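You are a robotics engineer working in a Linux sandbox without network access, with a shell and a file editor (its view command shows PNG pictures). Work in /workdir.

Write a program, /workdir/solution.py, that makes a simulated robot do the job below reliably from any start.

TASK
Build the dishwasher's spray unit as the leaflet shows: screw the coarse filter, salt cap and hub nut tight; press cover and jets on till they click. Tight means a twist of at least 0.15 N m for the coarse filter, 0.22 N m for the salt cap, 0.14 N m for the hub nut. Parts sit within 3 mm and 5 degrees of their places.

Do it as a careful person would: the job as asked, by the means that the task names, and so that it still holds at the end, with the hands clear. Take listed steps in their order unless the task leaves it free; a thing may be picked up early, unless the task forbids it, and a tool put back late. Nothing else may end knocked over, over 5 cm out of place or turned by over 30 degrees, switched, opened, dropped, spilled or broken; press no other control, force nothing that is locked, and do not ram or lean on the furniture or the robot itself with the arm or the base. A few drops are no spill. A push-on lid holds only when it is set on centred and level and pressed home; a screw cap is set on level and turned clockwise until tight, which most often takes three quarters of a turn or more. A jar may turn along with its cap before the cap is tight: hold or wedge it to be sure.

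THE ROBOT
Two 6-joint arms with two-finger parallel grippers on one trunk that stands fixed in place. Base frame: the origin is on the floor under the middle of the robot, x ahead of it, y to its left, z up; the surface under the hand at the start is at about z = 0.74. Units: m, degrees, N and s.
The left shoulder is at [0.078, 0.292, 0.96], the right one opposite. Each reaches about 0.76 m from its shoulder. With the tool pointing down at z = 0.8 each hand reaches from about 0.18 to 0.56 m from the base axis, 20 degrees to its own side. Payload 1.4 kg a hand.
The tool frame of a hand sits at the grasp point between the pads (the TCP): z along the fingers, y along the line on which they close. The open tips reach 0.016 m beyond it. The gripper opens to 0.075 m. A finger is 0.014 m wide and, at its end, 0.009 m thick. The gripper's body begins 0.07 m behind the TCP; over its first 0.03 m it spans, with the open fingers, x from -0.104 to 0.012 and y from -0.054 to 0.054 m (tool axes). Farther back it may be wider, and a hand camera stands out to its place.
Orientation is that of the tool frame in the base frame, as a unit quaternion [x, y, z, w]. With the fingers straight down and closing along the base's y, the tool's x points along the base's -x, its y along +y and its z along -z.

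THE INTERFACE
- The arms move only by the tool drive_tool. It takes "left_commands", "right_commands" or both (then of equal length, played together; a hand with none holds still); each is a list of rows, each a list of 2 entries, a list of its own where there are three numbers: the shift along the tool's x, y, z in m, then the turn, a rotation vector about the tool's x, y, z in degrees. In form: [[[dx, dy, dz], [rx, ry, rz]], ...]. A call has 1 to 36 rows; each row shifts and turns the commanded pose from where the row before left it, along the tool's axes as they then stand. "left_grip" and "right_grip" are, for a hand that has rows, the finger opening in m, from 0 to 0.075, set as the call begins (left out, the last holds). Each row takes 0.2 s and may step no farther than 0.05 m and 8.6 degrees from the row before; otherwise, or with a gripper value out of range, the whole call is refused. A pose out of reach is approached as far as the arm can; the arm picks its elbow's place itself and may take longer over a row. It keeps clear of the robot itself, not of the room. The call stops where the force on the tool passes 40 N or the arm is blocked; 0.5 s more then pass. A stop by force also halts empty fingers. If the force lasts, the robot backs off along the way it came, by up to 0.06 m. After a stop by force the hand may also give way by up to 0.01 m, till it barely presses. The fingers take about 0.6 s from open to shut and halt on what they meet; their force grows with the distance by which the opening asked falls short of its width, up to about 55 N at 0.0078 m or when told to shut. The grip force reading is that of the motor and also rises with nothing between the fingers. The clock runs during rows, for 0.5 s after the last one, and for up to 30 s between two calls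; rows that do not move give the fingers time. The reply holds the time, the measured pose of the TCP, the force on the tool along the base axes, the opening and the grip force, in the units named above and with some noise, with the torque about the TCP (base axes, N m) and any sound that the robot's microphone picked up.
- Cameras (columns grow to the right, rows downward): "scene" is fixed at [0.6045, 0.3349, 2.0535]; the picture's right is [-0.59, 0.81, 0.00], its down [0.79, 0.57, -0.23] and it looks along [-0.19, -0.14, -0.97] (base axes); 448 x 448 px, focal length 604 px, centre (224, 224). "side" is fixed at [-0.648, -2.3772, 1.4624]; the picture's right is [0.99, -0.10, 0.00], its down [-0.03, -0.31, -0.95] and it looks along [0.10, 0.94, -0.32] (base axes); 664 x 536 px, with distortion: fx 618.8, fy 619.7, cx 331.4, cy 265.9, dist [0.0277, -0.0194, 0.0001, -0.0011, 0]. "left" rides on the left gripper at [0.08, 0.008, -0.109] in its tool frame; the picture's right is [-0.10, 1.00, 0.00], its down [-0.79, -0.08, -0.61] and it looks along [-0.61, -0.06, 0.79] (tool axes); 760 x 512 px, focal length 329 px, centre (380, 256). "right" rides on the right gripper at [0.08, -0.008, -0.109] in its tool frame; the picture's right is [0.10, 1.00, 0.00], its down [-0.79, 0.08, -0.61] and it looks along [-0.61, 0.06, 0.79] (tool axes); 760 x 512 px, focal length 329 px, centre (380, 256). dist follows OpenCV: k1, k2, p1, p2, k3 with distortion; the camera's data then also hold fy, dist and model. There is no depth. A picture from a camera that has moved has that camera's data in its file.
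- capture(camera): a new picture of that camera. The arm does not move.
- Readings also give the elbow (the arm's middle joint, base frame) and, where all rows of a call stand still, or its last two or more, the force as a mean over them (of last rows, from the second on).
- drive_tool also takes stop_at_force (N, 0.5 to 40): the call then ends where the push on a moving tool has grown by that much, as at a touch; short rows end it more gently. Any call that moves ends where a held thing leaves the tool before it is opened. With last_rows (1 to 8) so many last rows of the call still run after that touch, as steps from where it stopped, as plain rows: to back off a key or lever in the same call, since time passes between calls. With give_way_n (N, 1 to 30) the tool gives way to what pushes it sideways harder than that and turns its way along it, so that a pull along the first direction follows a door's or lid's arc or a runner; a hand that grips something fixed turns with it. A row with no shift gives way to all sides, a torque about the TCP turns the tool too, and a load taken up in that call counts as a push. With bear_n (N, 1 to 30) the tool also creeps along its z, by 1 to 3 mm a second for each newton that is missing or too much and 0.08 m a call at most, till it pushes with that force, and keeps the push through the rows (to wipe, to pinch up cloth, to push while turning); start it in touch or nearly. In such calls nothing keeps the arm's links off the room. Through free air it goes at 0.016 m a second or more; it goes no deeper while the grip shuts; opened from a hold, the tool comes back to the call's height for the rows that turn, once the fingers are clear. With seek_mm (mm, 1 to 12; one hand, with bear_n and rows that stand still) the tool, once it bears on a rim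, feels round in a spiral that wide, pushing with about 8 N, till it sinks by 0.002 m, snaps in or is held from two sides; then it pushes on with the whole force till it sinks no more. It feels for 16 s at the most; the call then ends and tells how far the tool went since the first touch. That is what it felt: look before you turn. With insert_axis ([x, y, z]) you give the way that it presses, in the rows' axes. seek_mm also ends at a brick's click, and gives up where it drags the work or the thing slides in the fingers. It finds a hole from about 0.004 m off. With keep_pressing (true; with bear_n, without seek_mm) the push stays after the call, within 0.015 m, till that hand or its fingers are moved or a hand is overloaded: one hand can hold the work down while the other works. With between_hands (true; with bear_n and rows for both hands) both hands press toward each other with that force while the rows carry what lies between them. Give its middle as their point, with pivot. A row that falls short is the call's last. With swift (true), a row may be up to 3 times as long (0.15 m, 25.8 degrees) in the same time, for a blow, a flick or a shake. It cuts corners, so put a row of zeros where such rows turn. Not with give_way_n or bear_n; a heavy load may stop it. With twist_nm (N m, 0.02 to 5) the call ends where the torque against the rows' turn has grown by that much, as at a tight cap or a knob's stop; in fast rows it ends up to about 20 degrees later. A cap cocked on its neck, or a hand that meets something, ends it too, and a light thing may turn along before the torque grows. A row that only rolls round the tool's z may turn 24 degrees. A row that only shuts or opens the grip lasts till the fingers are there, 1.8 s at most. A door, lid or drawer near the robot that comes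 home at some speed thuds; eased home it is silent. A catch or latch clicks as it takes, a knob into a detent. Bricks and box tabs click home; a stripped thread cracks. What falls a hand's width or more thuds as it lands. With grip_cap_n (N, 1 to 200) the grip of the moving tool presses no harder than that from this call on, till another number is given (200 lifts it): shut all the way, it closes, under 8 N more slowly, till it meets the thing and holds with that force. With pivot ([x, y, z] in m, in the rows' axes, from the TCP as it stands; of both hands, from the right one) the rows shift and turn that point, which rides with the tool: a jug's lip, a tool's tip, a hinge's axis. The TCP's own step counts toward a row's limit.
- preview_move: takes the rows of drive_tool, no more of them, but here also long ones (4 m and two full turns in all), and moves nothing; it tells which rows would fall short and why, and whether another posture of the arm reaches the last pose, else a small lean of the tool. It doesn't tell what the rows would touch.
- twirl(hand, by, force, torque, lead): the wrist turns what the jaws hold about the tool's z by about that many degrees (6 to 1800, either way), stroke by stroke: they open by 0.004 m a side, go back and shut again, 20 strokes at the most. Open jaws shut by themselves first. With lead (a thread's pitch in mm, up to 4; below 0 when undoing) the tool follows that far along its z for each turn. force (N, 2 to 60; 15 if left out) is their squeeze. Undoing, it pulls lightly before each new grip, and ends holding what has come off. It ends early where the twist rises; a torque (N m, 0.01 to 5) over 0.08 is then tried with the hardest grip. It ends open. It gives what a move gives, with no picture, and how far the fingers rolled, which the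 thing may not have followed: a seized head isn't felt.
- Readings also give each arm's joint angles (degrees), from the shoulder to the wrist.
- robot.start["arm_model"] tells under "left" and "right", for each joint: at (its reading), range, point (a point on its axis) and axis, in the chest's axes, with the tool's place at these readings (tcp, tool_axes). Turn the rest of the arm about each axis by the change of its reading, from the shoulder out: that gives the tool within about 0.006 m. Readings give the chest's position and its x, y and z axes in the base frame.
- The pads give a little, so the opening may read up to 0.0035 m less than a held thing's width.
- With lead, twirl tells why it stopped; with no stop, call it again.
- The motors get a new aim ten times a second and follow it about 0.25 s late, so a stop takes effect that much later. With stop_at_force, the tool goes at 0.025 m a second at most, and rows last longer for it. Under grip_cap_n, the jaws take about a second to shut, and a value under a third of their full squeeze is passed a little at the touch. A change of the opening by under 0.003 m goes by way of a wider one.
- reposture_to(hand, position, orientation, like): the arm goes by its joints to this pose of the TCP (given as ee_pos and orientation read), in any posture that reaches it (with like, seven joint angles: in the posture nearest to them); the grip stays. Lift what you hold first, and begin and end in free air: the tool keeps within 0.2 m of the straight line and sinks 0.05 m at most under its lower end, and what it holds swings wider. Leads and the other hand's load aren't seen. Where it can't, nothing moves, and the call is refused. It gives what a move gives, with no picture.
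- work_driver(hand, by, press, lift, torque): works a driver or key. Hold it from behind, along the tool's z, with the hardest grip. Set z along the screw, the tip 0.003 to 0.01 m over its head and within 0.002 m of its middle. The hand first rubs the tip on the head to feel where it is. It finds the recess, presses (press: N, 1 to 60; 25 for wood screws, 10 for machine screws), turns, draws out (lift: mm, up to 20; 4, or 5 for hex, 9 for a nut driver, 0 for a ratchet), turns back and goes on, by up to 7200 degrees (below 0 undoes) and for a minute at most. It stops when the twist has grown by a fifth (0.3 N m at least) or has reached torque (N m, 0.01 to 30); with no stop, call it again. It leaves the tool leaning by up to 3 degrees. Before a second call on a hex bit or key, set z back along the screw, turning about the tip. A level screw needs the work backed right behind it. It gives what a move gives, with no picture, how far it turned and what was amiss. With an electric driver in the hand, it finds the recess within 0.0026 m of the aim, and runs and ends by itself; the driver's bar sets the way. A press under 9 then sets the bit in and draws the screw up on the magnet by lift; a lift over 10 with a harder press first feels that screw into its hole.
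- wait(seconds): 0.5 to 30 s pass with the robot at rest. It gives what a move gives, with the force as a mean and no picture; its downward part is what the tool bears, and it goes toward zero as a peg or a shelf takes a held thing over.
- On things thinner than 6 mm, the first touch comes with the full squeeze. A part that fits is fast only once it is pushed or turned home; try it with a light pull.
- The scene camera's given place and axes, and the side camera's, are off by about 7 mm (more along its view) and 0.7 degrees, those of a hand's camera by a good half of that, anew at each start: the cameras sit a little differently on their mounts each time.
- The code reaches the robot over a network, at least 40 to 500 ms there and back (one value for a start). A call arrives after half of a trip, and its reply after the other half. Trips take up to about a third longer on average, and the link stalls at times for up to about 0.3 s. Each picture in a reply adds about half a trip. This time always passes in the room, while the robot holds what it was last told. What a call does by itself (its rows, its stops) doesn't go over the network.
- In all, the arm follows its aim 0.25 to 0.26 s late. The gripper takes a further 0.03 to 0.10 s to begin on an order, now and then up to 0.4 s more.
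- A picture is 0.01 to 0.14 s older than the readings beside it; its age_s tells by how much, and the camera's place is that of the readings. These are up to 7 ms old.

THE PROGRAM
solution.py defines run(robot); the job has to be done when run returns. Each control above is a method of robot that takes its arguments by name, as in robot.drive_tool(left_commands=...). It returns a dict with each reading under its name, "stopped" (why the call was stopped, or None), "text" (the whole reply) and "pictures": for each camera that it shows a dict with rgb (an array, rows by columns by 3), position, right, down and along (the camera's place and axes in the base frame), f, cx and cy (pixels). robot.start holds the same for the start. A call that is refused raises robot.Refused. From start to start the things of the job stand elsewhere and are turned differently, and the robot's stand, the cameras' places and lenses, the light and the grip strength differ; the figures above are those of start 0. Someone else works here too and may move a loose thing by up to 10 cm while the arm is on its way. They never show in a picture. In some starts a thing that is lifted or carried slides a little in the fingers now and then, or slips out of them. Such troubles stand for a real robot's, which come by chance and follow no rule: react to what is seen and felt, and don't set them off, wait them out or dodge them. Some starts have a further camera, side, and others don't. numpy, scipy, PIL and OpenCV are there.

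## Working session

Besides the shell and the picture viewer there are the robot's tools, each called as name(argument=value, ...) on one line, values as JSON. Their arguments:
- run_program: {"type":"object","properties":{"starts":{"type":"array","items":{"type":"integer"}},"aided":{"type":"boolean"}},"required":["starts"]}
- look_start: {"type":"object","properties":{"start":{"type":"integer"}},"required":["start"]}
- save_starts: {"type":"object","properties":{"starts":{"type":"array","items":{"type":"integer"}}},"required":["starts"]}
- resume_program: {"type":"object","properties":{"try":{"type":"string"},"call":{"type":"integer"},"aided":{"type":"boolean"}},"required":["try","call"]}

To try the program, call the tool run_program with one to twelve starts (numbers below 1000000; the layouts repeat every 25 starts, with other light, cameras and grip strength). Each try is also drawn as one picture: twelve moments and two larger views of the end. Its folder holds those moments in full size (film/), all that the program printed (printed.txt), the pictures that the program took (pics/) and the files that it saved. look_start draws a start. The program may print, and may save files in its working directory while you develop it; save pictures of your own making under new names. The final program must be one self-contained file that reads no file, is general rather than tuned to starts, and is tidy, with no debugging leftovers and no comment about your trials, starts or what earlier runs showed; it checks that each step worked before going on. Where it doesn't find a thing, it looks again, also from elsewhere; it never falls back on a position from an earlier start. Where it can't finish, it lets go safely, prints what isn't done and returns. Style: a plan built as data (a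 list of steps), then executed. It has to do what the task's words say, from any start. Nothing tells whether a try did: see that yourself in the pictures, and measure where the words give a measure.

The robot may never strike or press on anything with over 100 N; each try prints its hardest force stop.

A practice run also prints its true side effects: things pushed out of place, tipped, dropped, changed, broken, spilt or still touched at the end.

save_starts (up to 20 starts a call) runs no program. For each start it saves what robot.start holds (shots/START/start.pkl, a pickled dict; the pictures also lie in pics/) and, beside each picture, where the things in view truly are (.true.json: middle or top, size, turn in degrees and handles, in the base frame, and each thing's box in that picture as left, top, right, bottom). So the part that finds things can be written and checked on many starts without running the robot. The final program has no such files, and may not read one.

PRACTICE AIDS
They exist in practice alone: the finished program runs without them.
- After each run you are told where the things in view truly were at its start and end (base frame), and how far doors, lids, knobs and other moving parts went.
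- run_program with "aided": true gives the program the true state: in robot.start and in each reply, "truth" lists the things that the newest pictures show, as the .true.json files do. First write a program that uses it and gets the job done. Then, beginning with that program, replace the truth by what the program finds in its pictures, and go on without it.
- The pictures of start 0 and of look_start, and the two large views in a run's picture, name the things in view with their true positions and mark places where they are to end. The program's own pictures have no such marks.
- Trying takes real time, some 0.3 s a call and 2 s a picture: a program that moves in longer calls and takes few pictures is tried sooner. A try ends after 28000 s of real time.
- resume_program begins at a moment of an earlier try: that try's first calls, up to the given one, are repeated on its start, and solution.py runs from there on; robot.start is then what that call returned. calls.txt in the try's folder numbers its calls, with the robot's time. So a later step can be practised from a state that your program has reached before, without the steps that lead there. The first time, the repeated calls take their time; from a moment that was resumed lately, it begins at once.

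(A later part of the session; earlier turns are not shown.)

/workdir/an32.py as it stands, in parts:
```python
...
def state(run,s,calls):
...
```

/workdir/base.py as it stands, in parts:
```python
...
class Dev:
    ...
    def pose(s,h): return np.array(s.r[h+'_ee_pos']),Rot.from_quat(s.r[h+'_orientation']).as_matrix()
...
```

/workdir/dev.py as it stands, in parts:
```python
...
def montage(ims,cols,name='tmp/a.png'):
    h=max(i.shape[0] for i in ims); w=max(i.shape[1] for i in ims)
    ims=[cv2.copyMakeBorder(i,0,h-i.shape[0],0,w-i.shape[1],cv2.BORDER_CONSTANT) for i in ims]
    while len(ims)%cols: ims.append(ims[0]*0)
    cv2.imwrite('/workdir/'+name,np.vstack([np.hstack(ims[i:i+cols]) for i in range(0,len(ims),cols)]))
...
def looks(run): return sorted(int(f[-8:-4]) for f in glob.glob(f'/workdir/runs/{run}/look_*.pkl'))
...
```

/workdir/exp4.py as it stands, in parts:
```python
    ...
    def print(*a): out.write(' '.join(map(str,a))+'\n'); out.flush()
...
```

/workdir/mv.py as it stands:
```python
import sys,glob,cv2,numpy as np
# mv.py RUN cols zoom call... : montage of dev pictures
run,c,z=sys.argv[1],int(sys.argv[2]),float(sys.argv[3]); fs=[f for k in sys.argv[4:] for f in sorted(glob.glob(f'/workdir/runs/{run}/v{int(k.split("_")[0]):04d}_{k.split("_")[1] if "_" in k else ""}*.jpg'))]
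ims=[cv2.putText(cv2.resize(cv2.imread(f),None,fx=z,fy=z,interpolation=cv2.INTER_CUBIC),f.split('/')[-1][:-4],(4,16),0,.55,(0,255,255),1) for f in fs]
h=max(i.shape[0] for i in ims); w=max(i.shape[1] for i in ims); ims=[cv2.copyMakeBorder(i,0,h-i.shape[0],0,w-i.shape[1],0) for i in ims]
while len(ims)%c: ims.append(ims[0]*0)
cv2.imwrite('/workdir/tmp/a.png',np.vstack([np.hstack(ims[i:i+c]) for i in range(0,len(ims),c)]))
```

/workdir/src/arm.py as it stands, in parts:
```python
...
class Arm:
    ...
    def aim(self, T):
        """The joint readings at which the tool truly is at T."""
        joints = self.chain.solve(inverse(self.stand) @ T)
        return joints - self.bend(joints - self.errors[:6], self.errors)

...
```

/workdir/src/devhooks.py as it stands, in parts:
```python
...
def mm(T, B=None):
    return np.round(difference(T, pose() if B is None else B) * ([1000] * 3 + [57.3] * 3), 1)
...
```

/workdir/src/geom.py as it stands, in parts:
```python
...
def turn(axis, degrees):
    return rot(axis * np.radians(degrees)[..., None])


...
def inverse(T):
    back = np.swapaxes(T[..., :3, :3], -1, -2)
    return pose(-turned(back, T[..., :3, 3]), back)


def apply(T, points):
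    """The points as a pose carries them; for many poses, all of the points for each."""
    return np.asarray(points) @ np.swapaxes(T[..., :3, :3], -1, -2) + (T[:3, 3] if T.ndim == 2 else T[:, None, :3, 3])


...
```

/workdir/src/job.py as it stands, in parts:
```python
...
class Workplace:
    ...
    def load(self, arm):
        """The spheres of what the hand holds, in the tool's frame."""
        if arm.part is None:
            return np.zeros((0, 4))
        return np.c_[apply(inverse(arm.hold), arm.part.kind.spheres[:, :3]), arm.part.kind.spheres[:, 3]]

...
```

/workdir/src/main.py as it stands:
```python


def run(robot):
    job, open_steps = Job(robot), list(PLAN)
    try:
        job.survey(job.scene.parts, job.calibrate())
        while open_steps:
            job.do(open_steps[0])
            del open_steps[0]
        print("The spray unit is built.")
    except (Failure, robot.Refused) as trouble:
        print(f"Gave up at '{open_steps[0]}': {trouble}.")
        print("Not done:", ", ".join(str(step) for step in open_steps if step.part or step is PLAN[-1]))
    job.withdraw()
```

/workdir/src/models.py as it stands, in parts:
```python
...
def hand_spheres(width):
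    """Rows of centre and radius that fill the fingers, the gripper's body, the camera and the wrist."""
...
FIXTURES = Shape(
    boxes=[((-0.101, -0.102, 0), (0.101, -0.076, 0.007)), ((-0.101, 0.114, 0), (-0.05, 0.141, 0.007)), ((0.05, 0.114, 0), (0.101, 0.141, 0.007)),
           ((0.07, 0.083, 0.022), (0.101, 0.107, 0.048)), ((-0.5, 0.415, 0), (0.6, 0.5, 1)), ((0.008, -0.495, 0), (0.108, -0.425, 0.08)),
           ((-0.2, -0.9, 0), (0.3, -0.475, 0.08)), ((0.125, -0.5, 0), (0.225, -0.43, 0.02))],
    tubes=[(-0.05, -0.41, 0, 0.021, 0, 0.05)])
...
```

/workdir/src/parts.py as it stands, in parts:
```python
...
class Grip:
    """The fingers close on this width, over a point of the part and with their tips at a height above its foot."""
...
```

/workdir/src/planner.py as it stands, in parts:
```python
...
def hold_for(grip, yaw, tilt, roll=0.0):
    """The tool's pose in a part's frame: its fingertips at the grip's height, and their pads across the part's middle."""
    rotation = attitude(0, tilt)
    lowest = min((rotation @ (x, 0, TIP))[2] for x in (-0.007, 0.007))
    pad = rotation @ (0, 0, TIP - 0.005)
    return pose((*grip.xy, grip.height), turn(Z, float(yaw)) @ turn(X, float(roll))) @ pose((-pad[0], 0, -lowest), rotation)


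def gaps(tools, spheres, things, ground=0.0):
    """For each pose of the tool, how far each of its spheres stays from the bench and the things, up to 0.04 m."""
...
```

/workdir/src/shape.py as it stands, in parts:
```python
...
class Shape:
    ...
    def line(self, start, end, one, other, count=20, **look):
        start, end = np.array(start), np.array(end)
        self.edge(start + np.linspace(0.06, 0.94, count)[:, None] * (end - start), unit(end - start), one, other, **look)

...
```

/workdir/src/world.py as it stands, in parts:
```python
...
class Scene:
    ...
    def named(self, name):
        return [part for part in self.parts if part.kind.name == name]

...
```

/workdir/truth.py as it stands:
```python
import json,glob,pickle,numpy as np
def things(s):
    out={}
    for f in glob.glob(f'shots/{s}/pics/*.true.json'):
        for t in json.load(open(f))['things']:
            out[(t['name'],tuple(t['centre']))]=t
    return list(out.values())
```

```bash
cd /workdir; sed -n 88,96p runs/033_start5/calls.txt | cut -c1-400; sed -n 24,46p runs/033_start5/notes.txt | cut -c1-200
```

```text
88 215.6 s drive_tool
89 217.5 s drive_tool
90 219.5 s drive_tool
91 221.4 s drive_tool
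92 223.2 s drive_tool
93 224.8 s drive_tool
94 226.8 s drive_tool
95 228.7 s drive_tool
96 230.0 s drive_tool
[73 181s] look left tub 0.97 182 [-0.4  0.8 -0.3 -0.1  0.1  0.1]
[73 181s] base 0.97 182 [-0.3  0.5 -0.3 -0.1  0.1  0.1]
[73 181s] mounted 1.00 29 [-0.4  0.5 -0.5 -0.  -0.1  0. ]
[73 181s] ===== pump cover 14.7 left Grip(width=0.032, height=0.004, yaws=(), xy=(0, 0), mounts=True, roll=0) tilt 10 0 [99.  18.6  0.  -0.   0.  36. ] [-36.  40.  58.]
[78 195s] look left tub 0.96 96 [ 4.  -1.2  0.6 -0.   0.2  0. ]
[78 195s] located pump cover [ 2.3  0.1  0.   0.   0.  -0. ]
[95 229s] FAILURE press pump cover the fingers met something beside it
[98 234s] ===== pump cover 18.1 left Grip(width=0.032, height=0.004, yaws=(), xy=(0, 0), mounts=True, roll=-7) tilt 7 0 [101.3  18.8   0.    0.    0.   18. ] [-103. -180.    0.]
[101 245s] look left tub 0.74 81 [-0.5 -0.7  0.1  0.  -0.3 -0.3]
[101 245s] located pump cover [-3.2 -1.   0.   0.   0.   0. ]
[108 267s] STOP stopped in row 5 (left hand): the arm was blocked (hand on something outside); the commanded pose is now the measured one
[110 272s] FAILURE press pump cover the fingers met something beside it
[111 275s] ===== pump cover 20.8 left Grip(width=0.032, height=0.007082247559909238, yaws=(), xy=(0, 0), mounts=True, roll=-15) tilt 0 0 [98.1 17.8  0.   0.   0.  -0. ] [-103. -180.    0.]
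[114 286s] look left tub 0.76 94 [-0.4 -0.8 -0.1  0.1 -0.3 -0.3]
[114 286s] located pump cover [ 0.1 -0.1  0.  -0.   0.  -0. ]
[120 304s] STOP stopped in row 5 (left hand): the force on the tool passed its limit at 43 N (the readings are from after the stop); the commanded pose is now the measured one
[122 310s] FAILURE press pump cover the fingers met something beside it
[123 313s] ===== pump cover 25.7 left Grip(width=0.032, height=0.004, yaws=(), xy=(0, 0), mounts=True, roll=0) tilt 10 0 [98.2 17.7  0.   0.   0.  36. ] [-36.  40.  58.]
[129 324s] look left tub 0.96 95 [ 2.3 -0.6 -0.4  0.   0.2 -0.1]
[129 324s] located pump cover [ 2.4  0.9  0.   0.   0.  -0. ]
[145 354s] STOP stopped in row 3 (left hand): the arm was blocked (hand on something outside); the commanded pose is now the measured one
[145 354s] FAILURE press pump cover the fingers met something beside it
[147 358s] ===== pump cover 21.4 left Grip(width=0.032, height=0.007082247559909238, yaws=(), xy=(0, 0), mounts=True, roll=-15) tilt 7 0 [100.5  18.5   0.    0.    0.  -24. ] [-103. -180.    0.]
```

```bash
cd /workdir; sed -n 79,112p runs/033_start5/calls.txt | tr '\n' ';'; cat > an38.py <<'E'
from an32 import *
run='033_start5'
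names=['tub','fix','leaf','trunk']
for c,(yaw,tilt,roll,h) in ((78,(36,10,0,.004)),(101,(18,7,-7,.004)),(114,(0,0,-15,.00708)),(150,(-24,7,-15,.00708))):
    c=min(looks(run),key=lambda k:abs(k-c))
    w,arm=state(run,5,[c]); part=w.scene.named('pump cover')[0]
    g=Grip(.032,h,roll=roll); T=pose(part.pose[:3,3],turn(Z,float(yaw)))@hold_for(g,0,tilt,roll)
    sp=hand_spheres(g.opening); th=w.scene.things(part)
    print(c,mm(part.pose)[:3],arm.aim(T))
    for back in (0,.01,.02,.04):
        o=[]
        for k,t in enumerate(th):
            G=gaps((T@pose(-back*Z))[None],sp,[t],-1)[0]
            for i in np.argsort(G)[:3]:
                if G[i]<.014: o.append('%s:%.0f@%s'%(names[k] if k<4 else [p.kind.name for p in w.scene.parts if p.pose is t[1]][0],G[i]*1000,np.round(sp[i]*1000).astype(int).tolist()))
        print('  ',back,*o)
E
python3 an38.py; python3 mv.py 033_start5 2 1.3 78 101 114 150
```

```text
79 198.9 s drive_tool;80 201.3 s drive_tool;81 203.1 s drive_tool;82 204.4 s drive_tool;83 205.7 s drive_tool;84 207.0 s drive_tool;85 209.6 s drive_tool;86 211.5 s drive_tool;87 213.7 s drive_tool;88 215.6 s drive_tool;89 217.5 s drive_tool;90 219.5 s drive_tool;91 221.4 s drive_tool;92 223.2 s drive_tool;93 224.8 s drive_tool;94 226.8 s drive_tool;95 228.7 s drive_tool;96 230.0 s drive_tool;97 231.1 s drive_tool;98 234.0 s drive_tool;99 243.8 s drive_tool;100 245.3 s wait;101 245.7 s capture;102 253.3 s drive_tool;103 255.1 s drive_tool;104 257.3 s drive_tool;105 259.8 s drive_tool;106 262.4 s drive_tool;107 264.9 s drive_tool;108 266.7 s drive_tool;109 269.2 s drive_tool;110 272.2 s drive_tool;111 275.1 s drive_tool;112 284.4 s drive_tool;78 [99.  18.6  0. ] [18.66 47.22 88.82 38.33 97.87 54.07]
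   0 tub:-9@[-5, 32, -46, 12] tub:-8@[-3, 30, -30, 10] tub:-7@[2, 35, -36, 4] fix:14@[-39, 30, -30, 10]
   0.01 tub:-10@[-5, 32, -46, 12] tub:-7@[-3, 30, -30, 10] tub:-7@[2, 32, -23, 4]
   0.02 tub:-9@[-3, 30, -30, 10] tub:-7@[2, 32, -23, 4] tub:-6@[-1, 28, -17, 8]
   0.04 tub:-7@[-1, 28, -17, 8] tub:-4@[2, 25, -6, 6] tub:-3@[2, 24, 3, 5]
101 [101.3  18.8   0. ] [15.74 46.64 90.86 32.98 87.8  34.16]
   0 tub:-21@[84, 0, -126, 24] tub:-17@[82, 10, -104, 20] tub:-17@[82, -10, -104, 20]
   0.01 tub:-19@[82, -10, -104, 20] tub:-17@[82, 10, -104, 20] tub:-12@[84, 0, -126, 24]
   0.02 tub:-18@[82, -10, -104, 20] tub:-16@[82, 10, -104, 20] tub:-2@[84, 0, -126, 24]
   0.04 tub:0@[2, 32, -23, 4] tub:0@[82, 10, -104, 20] tub:0@[-3, 30, -30, 10]
114 [98.1 17.8  0. ] [12.69 53.16 79.72 44.05 75.05 12.92]
   0 tub:9@[-1, 41, -74, 17] tub:11@[-1, 14, -74, 17] tub:13@[82, -10, -104, 20] fix:10@[-5, 32, -46, 12] fix:12@[2, 38, -47, 4] fix:14@[-3, 30, -30, 10] coarse filter:8@[-57, -30, -30, 10] coarse filter:12@[-41, -28, -17, 8]
   0.01 tub:12@[-1, 41, -74, 17] fix:12@[-3, 30, -30, 10]
   0.02 fix:14@[-3, 30, -30, 10]
   0.04
150 [100.5  18.5   0. ] [14.13 52.64 79.53 43.59 73.73 -8.6 ]
   0 tub:6@[2, -38, -47, 4] tub:7@[-3, -30, -30, 10] tub:7@[2, -32, -23, 4] coarse filter:8@[-57, -30, -30, 10]
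   0.01 tub:7@[2, -35, -36, 4] tub:8@[-3, -30, -30, 10] tub:8@[-1, -28, -17, 8]
   0.02 tub:8@[-3, -30, -30, 10] tub:9@[2, -35, -36, 4] tub:9@[2, -32, -23, 4]
   0.04 tub:10@[2, -24, 10, 4] tub:10@[-1, -28, -17, 8] tub:11@[2, -25, -6, 6]
```

View /workdir/tmp/a.png

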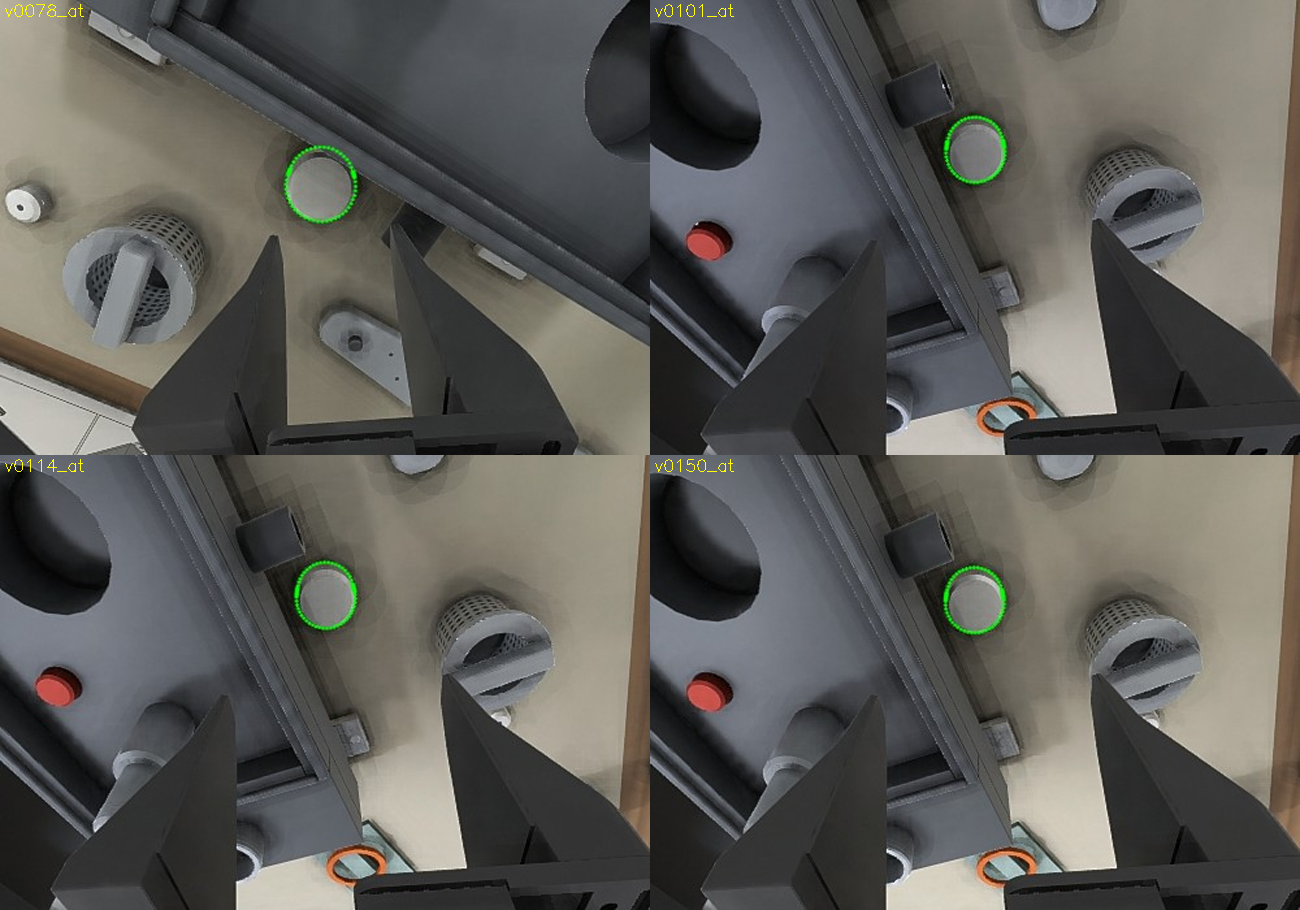

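```bash
cd /workdir; sed -i 's/(78,(36,10,0,.004)),(101,(18,7,-7,.004))/(78,(36,-10,0,.004)),(101,(18,-7,-7,.004))/; s/(150,(-24,7,-15,.00708))/(150,(-24,7,-15,.00708))/; s/G\[i\]<.014/G[i]<.025/; s/np.argsort(G)\[:3\]/np.argsort(G)[:5]/' an38.py; sed -i "s/print(c,mm(part.pose)\[:3\],arm.aim(T))/print(c,mm(part.pose)[:3],arm.aim(T),'camera',np.round(apply(T,(.08,.008,-.109))*1000))/; s/(0,.01,.02,.04)/(0,.03)/" an38.py; python3 an38.py; ls start0/pics
```

```text
78 [99.  18.6  0. ] [12.58 60.6  66.6  59.84 82.28 47.9 ] camera [ 47.  -9. 142.]
   0 tub:3@[-1, 41, -74, 17] tub:4@[-3, 30, -30, 10] tub:4@[2, 35, -36, 4] tub:4@[2, 32, -23, 4] tub:4@[2, 24, 3, 5] fix:11@[-39, 30, -30, 10] fix:12@[-28, 32, -46, 12] fix:13@[-21, 30, -30, 10] fix:16@[-41, 28, -17, 8] fix:18@[-52, 32, -46, 12] spray arm:24@[-57, 30, -30, 10] coarse filter:18@[-21, -30, -30, 10] coarse filter:20@[-28, -32, -46, 12] coarse filter:20@[-39, -30, -30, 10] coarse filter:22@[-3, -30, -30, 10] coarse filter:24@[-5, -32, -46, 12]
   0.03 tub:8@[2, 24, 10, 4] tub:9@[2, 24, 3, 5] tub:9@[2, 25, -6, 6] tub:10@[-3, 30, -30, 10] tub:10@[2, 32, -23, 4] fix:21@[-41, 28, -17, 8] fix:21@[-29, 25, -6, 6] fix:21@[-21, 28, -17, 8] fix:24@[-39, 30, -30, 10]
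101 [101.3  18.8   0. ] [12.97 58.65 69.88 54.26 80.14 30.11] camera [ 32.  22. 137.]
   0 tub:7@[82, -10, -104, 20] tub:7@[-1, 41, -74, 17] tub:8@[82, 10, -104, 20] tub:11@[84, 0, -126, 24] tub:12@[-3, 30, -30, 10] fix:15@[-5, 32, -46, 12] fix:16@[-21, 30, -30, 10] fix:17@[-28, 32, -46, 12] fix:18@[-3, 30, -30, 10] fix:20@[2, 38, -47, 4] spray arm:14@[-57, 30, -30, 10] spray arm:16@[-41, 28, -17, 8] spray arm:23@[-75, 32, -46, 12] spray arm:24@[-39, 30, -30, 10] spray arm:24@[-29, 25, -6, 6] coarse filter:10@[-57, -30, -30, 10] coarse filter:10@[-39, -30, -30, 10] coarse filter:14@[-41, -28, -17, 8] coarse filter:15@[-52, -32, -46, 12] coarse filter:17@[-21, -30, -30, 10]
   0.03 tub:14@[2, 24, 10, 4] tub:15@[2, 24, 3, 5] tub:15@[2, 25, -6, 6] tub:16@[-3, 30, -30, 10] tub:16@[-1, 28, -17, 8] fix:23@[-21, 28, -17, 8] fix:24@[-1, 28, -17, 8] fix:25@[-14, 25, -6, 6] fix:25@[-21, 30, -30, 10] coarse filter:24@[-41, -28, -17, 8]
114 [98.1 17.8  0. ] [12.69 53.16 79.72 44.05 75.05 12.92] camera [ 18.  58. 126.]
   0 tub:9@[-1, 41, -74, 17] tub:11@[-1, 14, -74, 17] tub:13@[82, -10, -104, 20] tub:14@[-1, -14, -74, 17] tub:16@[-3, 30, -30, 10] fix:10@[-5, 32, -46, 12] fix:12@[2, 38, -47, 4] fix:14@[-3, 30, -30, 10] fix:14@[2, 35, -36, 4] fix:17@[2, 40, -58, 4] spray arm:16@[-41, 28, -17, 8] spray arm:21@[-57, 30, -30, 10] spray arm:23@[-29, 25, -6, 6] spray arm:24@[-39, 30, -30, 10] coarse filter:8@[-57, -30, -30, 10] coarse filter:12@[-41, -28, -17, 8] coarse filter:16@[-39, -30, -30, 10] coarse filter:19@[-75, -32, -46, 12] coarse filter:22@[-52, -32, -46, 12]
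   0.03 tub:16@[2, 24, 10, 4] tub:16@[2, -24, 10, 4] tub:16@[2, 25, -6, 6] tub:16@[2, 24, 3, 5] tub:16@[2, -24, 3, 5] fix:18@[-1, 28, -17, 8] fix:19@[-3, 30, -30, 10] fix:20@[2, 32, -23, 4] fix:22@[2, 25, -6, 6] fix:24@[-21, 28, -17, 8]
150 [100.5  18.5   0. ] [14.13 52.64 79.53 43.59 73.73 -8.6 ] camera [ 30.  91. 116.]
   0 tub:6@[2, -38, -47, 4] tub:7@[-3, -30, -30, 10] tub:7@[2, -32, -23, 4] tub:7@[2, -35, -36, 4] tub:7@[-5, -32, -46, 12] fix:16@[2, 38, -47, 4] fix:17@[2, 35, -36, 4] fix:17@[-5, 32, -46, 12] fix:19@[-3, 30, -30, 10] fix:21@[2, 40, -58, 4] coarse filter:8@[-57, -30, -30, 10] coarse filter:16@[-41, -28, -17, 8] coarse filter:18@[-75, -32, -46, 12] coarse filter:22@[-39, -30, -30, 10] coarse filter:22@[-52, -32, -46, 12]
   0.03 tub:9@[2, -32, -23, 4] tub:9@[-1, -28, -17, 8] tub:10@[2, -24, 3, 5] tub:10@[-3, -30, -30, 10] tub:10@[2, -24, 10, 4] fix:21@[-1, 28, -17, 8] fix:22@[2, 32, -23, 4] fix:23@[2, 25, -6, 6] fix:23@[-3, 30, -30, 10]
000_left.json
000_left.png
000_right.json
000_right.png
000_scene.json
000_scene.png
000_side.json
000_side.png
```

```bash
cd /workdir; python3 - <<'E'
import cv2,numpy as np
a=cv2.imread('start0/pics/000_scene.png'); b=cv2.imread('start0/pics/000_side.png'); print(a.shape,b.shape)
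cv2.imwrite('tmp/a.png',np.hstack([cv2.resize(a,None,fx=2,fy=2,interpolation=cv2.INTER_CUBIC),cv2.resize(b[150:374,330:530],None,fx=4,fy=4,interpolation=cv2.INTER_CUBIC)]))
E
```

```text
(448, 448, 3) (536, 664, 3)
```

View /workdir/tmp/a.png

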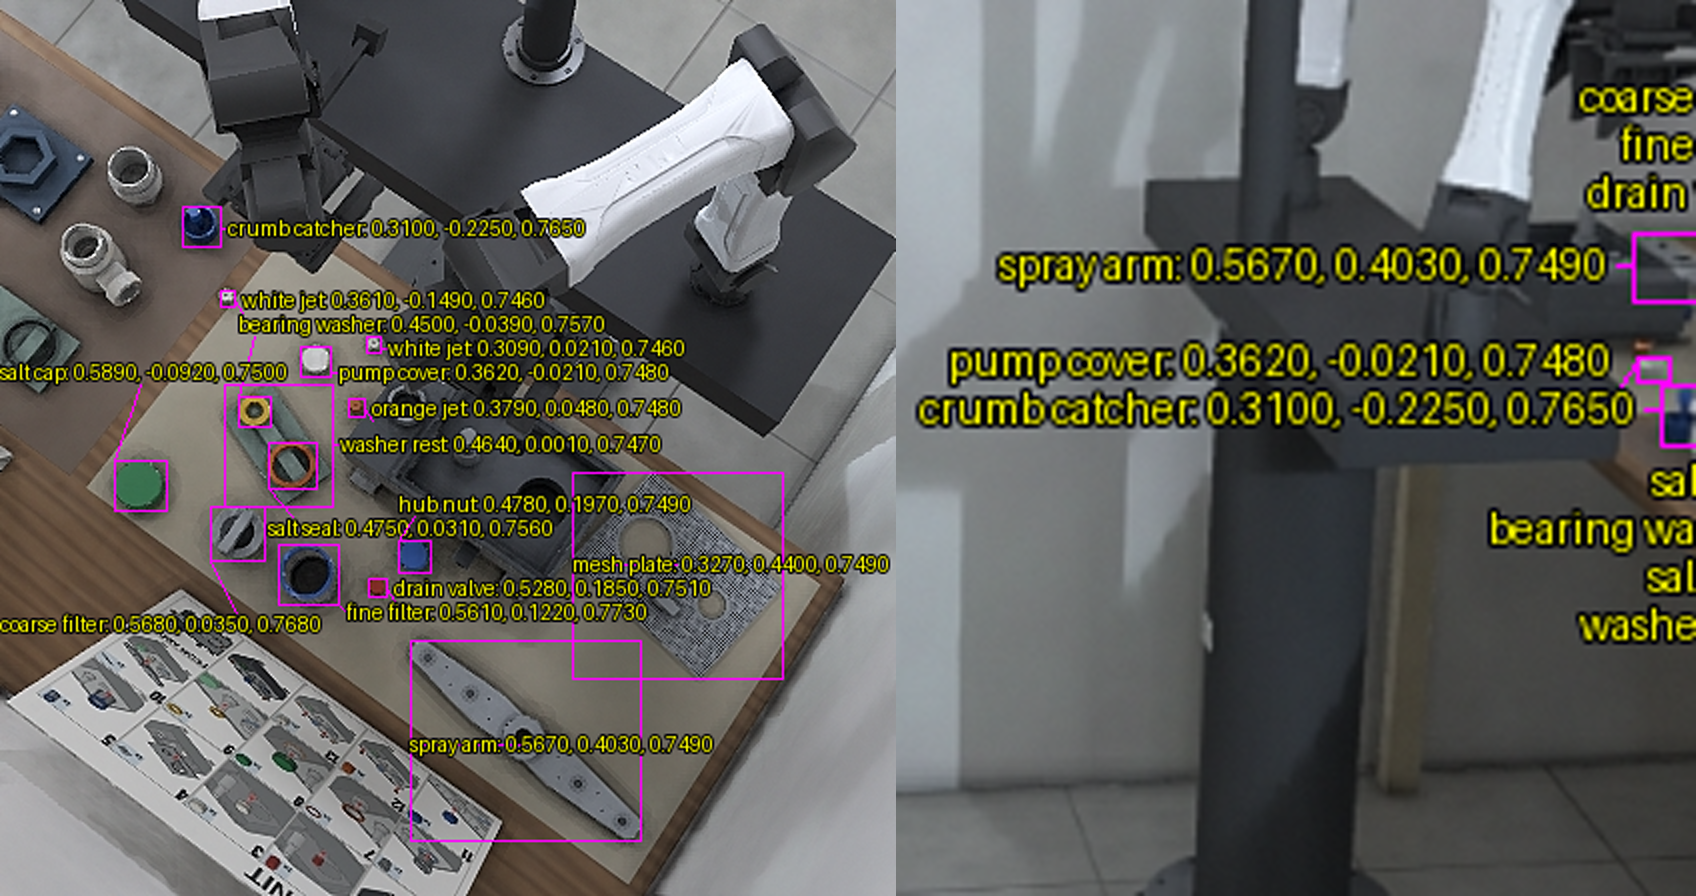

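```bash
cd /workdir; cat > an39.py <<'E'
from dev import *
def crop(run,c,name):
    d=pickle.load(open(f'runs/{run}/look_{c:04d}.pkl','rb')); im=cv2.resize(cv2.imread(f'runs/{run}/v{c:04d}_{name}.jpg'),None,fx=1.4,fy=1.4,interpolation=cv2.INTER_CUBIC)
    def px(P):
        L=apply(inverse(d['camera']),P); s=d['shot']; return (L[:,:2]/L[:,2:]*s['f']+(s['cx']-130,s['cy']-30))*1.4
    return im,px
def box(im,px,lo,hi,col=(0,255,255)):
    C=np.array([[(lo,hi)[i][0],(lo,hi)[j][1],(lo,hi)[k][2]] for i in(0,1) for j in(0,1) for k in(0,1)]); U=np.int32(px(C))
    for a in range(8):
        for b in (1,2,4):
            if not a&b: cv2.line(im,tuple(U[a]),tuple(U[a|b]),col,1,cv2.LINE_AA)
if __name__=='__main__':
    ims=[]
    for c in (78,101):
        im,px=crop('033_start5',c,'at')
        for lo,hi in FIXTURES.boxes[:4]: box(im,px,lo,hi)
        ims.append(im)
    montage(ims,2)
E
python3 an39.py
```

```text
(no output)
```

View /workdir/tmp/a.png

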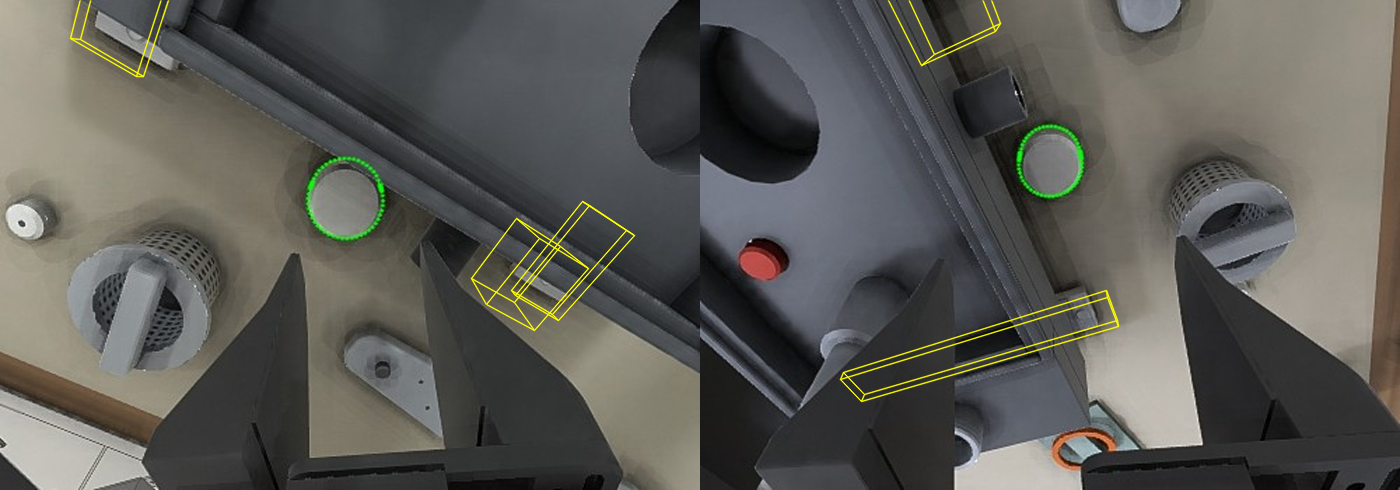

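```bash
cd /workdir; ls; wc -l src/*; cat mk.sh; cat src/ORDER
```

```text
__pycache__
an1.py
an10.py
an11.py
an12.py
an13.py
an14.py
an15.py
an16.py
an17.py
an18.py
an19.py
an2.py
an20.py
an21.py
an22.py
an23.py
an24.py
an25.py
an26.py
an27.py
an28.py
an29.py
an3.py
an30.py
an31.py
an32.py
an33.py
an34.py
an35.py
an36.py
an37.py
an38.py
an39.py
an4.py
an5.py
an6.py
an7.py
an8.py
an9.py
ba0.py
ba1.py
base.py
cal0.py
dev.py
ed.py
exp1.py
exp10.py
exp11.py
exp12.py
exp13.py
exp2.py
exp3.py
exp4.py
exp5.py
exp6.py
exp7.py
exp8.py
exp9.py
f.sh
grip0.py
grip1.py
hgt.py
ins.py
kin.py
mk.sh
mont.py
mv.py
nt.sh
old
ov.py
pics
refine.py
runs
shape_old.py
shots
solution.py
src
start0
stat1.py
stat2.py
stiff0.py
t_arm.py
t_tub.py
tmp
truth.py
wp.py
wpa.sh
     1 src/ORDER
   272 src/arm.py
    51 src/devhooks.py
    81 src/geom.py
   126 src/job.py
    14 src/main.py
    73 src/models.py
   346 src/mount.py
   148 src/parts.py
   139 src/planner.py
   104 src/shape.py
   294 src/skills.py
   255 src/vision.py
    77 src/world.py
  1981 total
#!/bin/bash
# mk.sh [tail.py] : development build
cd /workdir; (for m in $(cat src/ORDER) devhooks; do cat src/$m.py; done; cat src/main.py; echo; echo "_run = run
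def run(robot): _run(Counting(robot, robot.start))"; for f in "$@"; do cat $f; done) > solution.py; python3 -m py_compile solution.py
geom shape models parts vision arm world planner job skills mount
```

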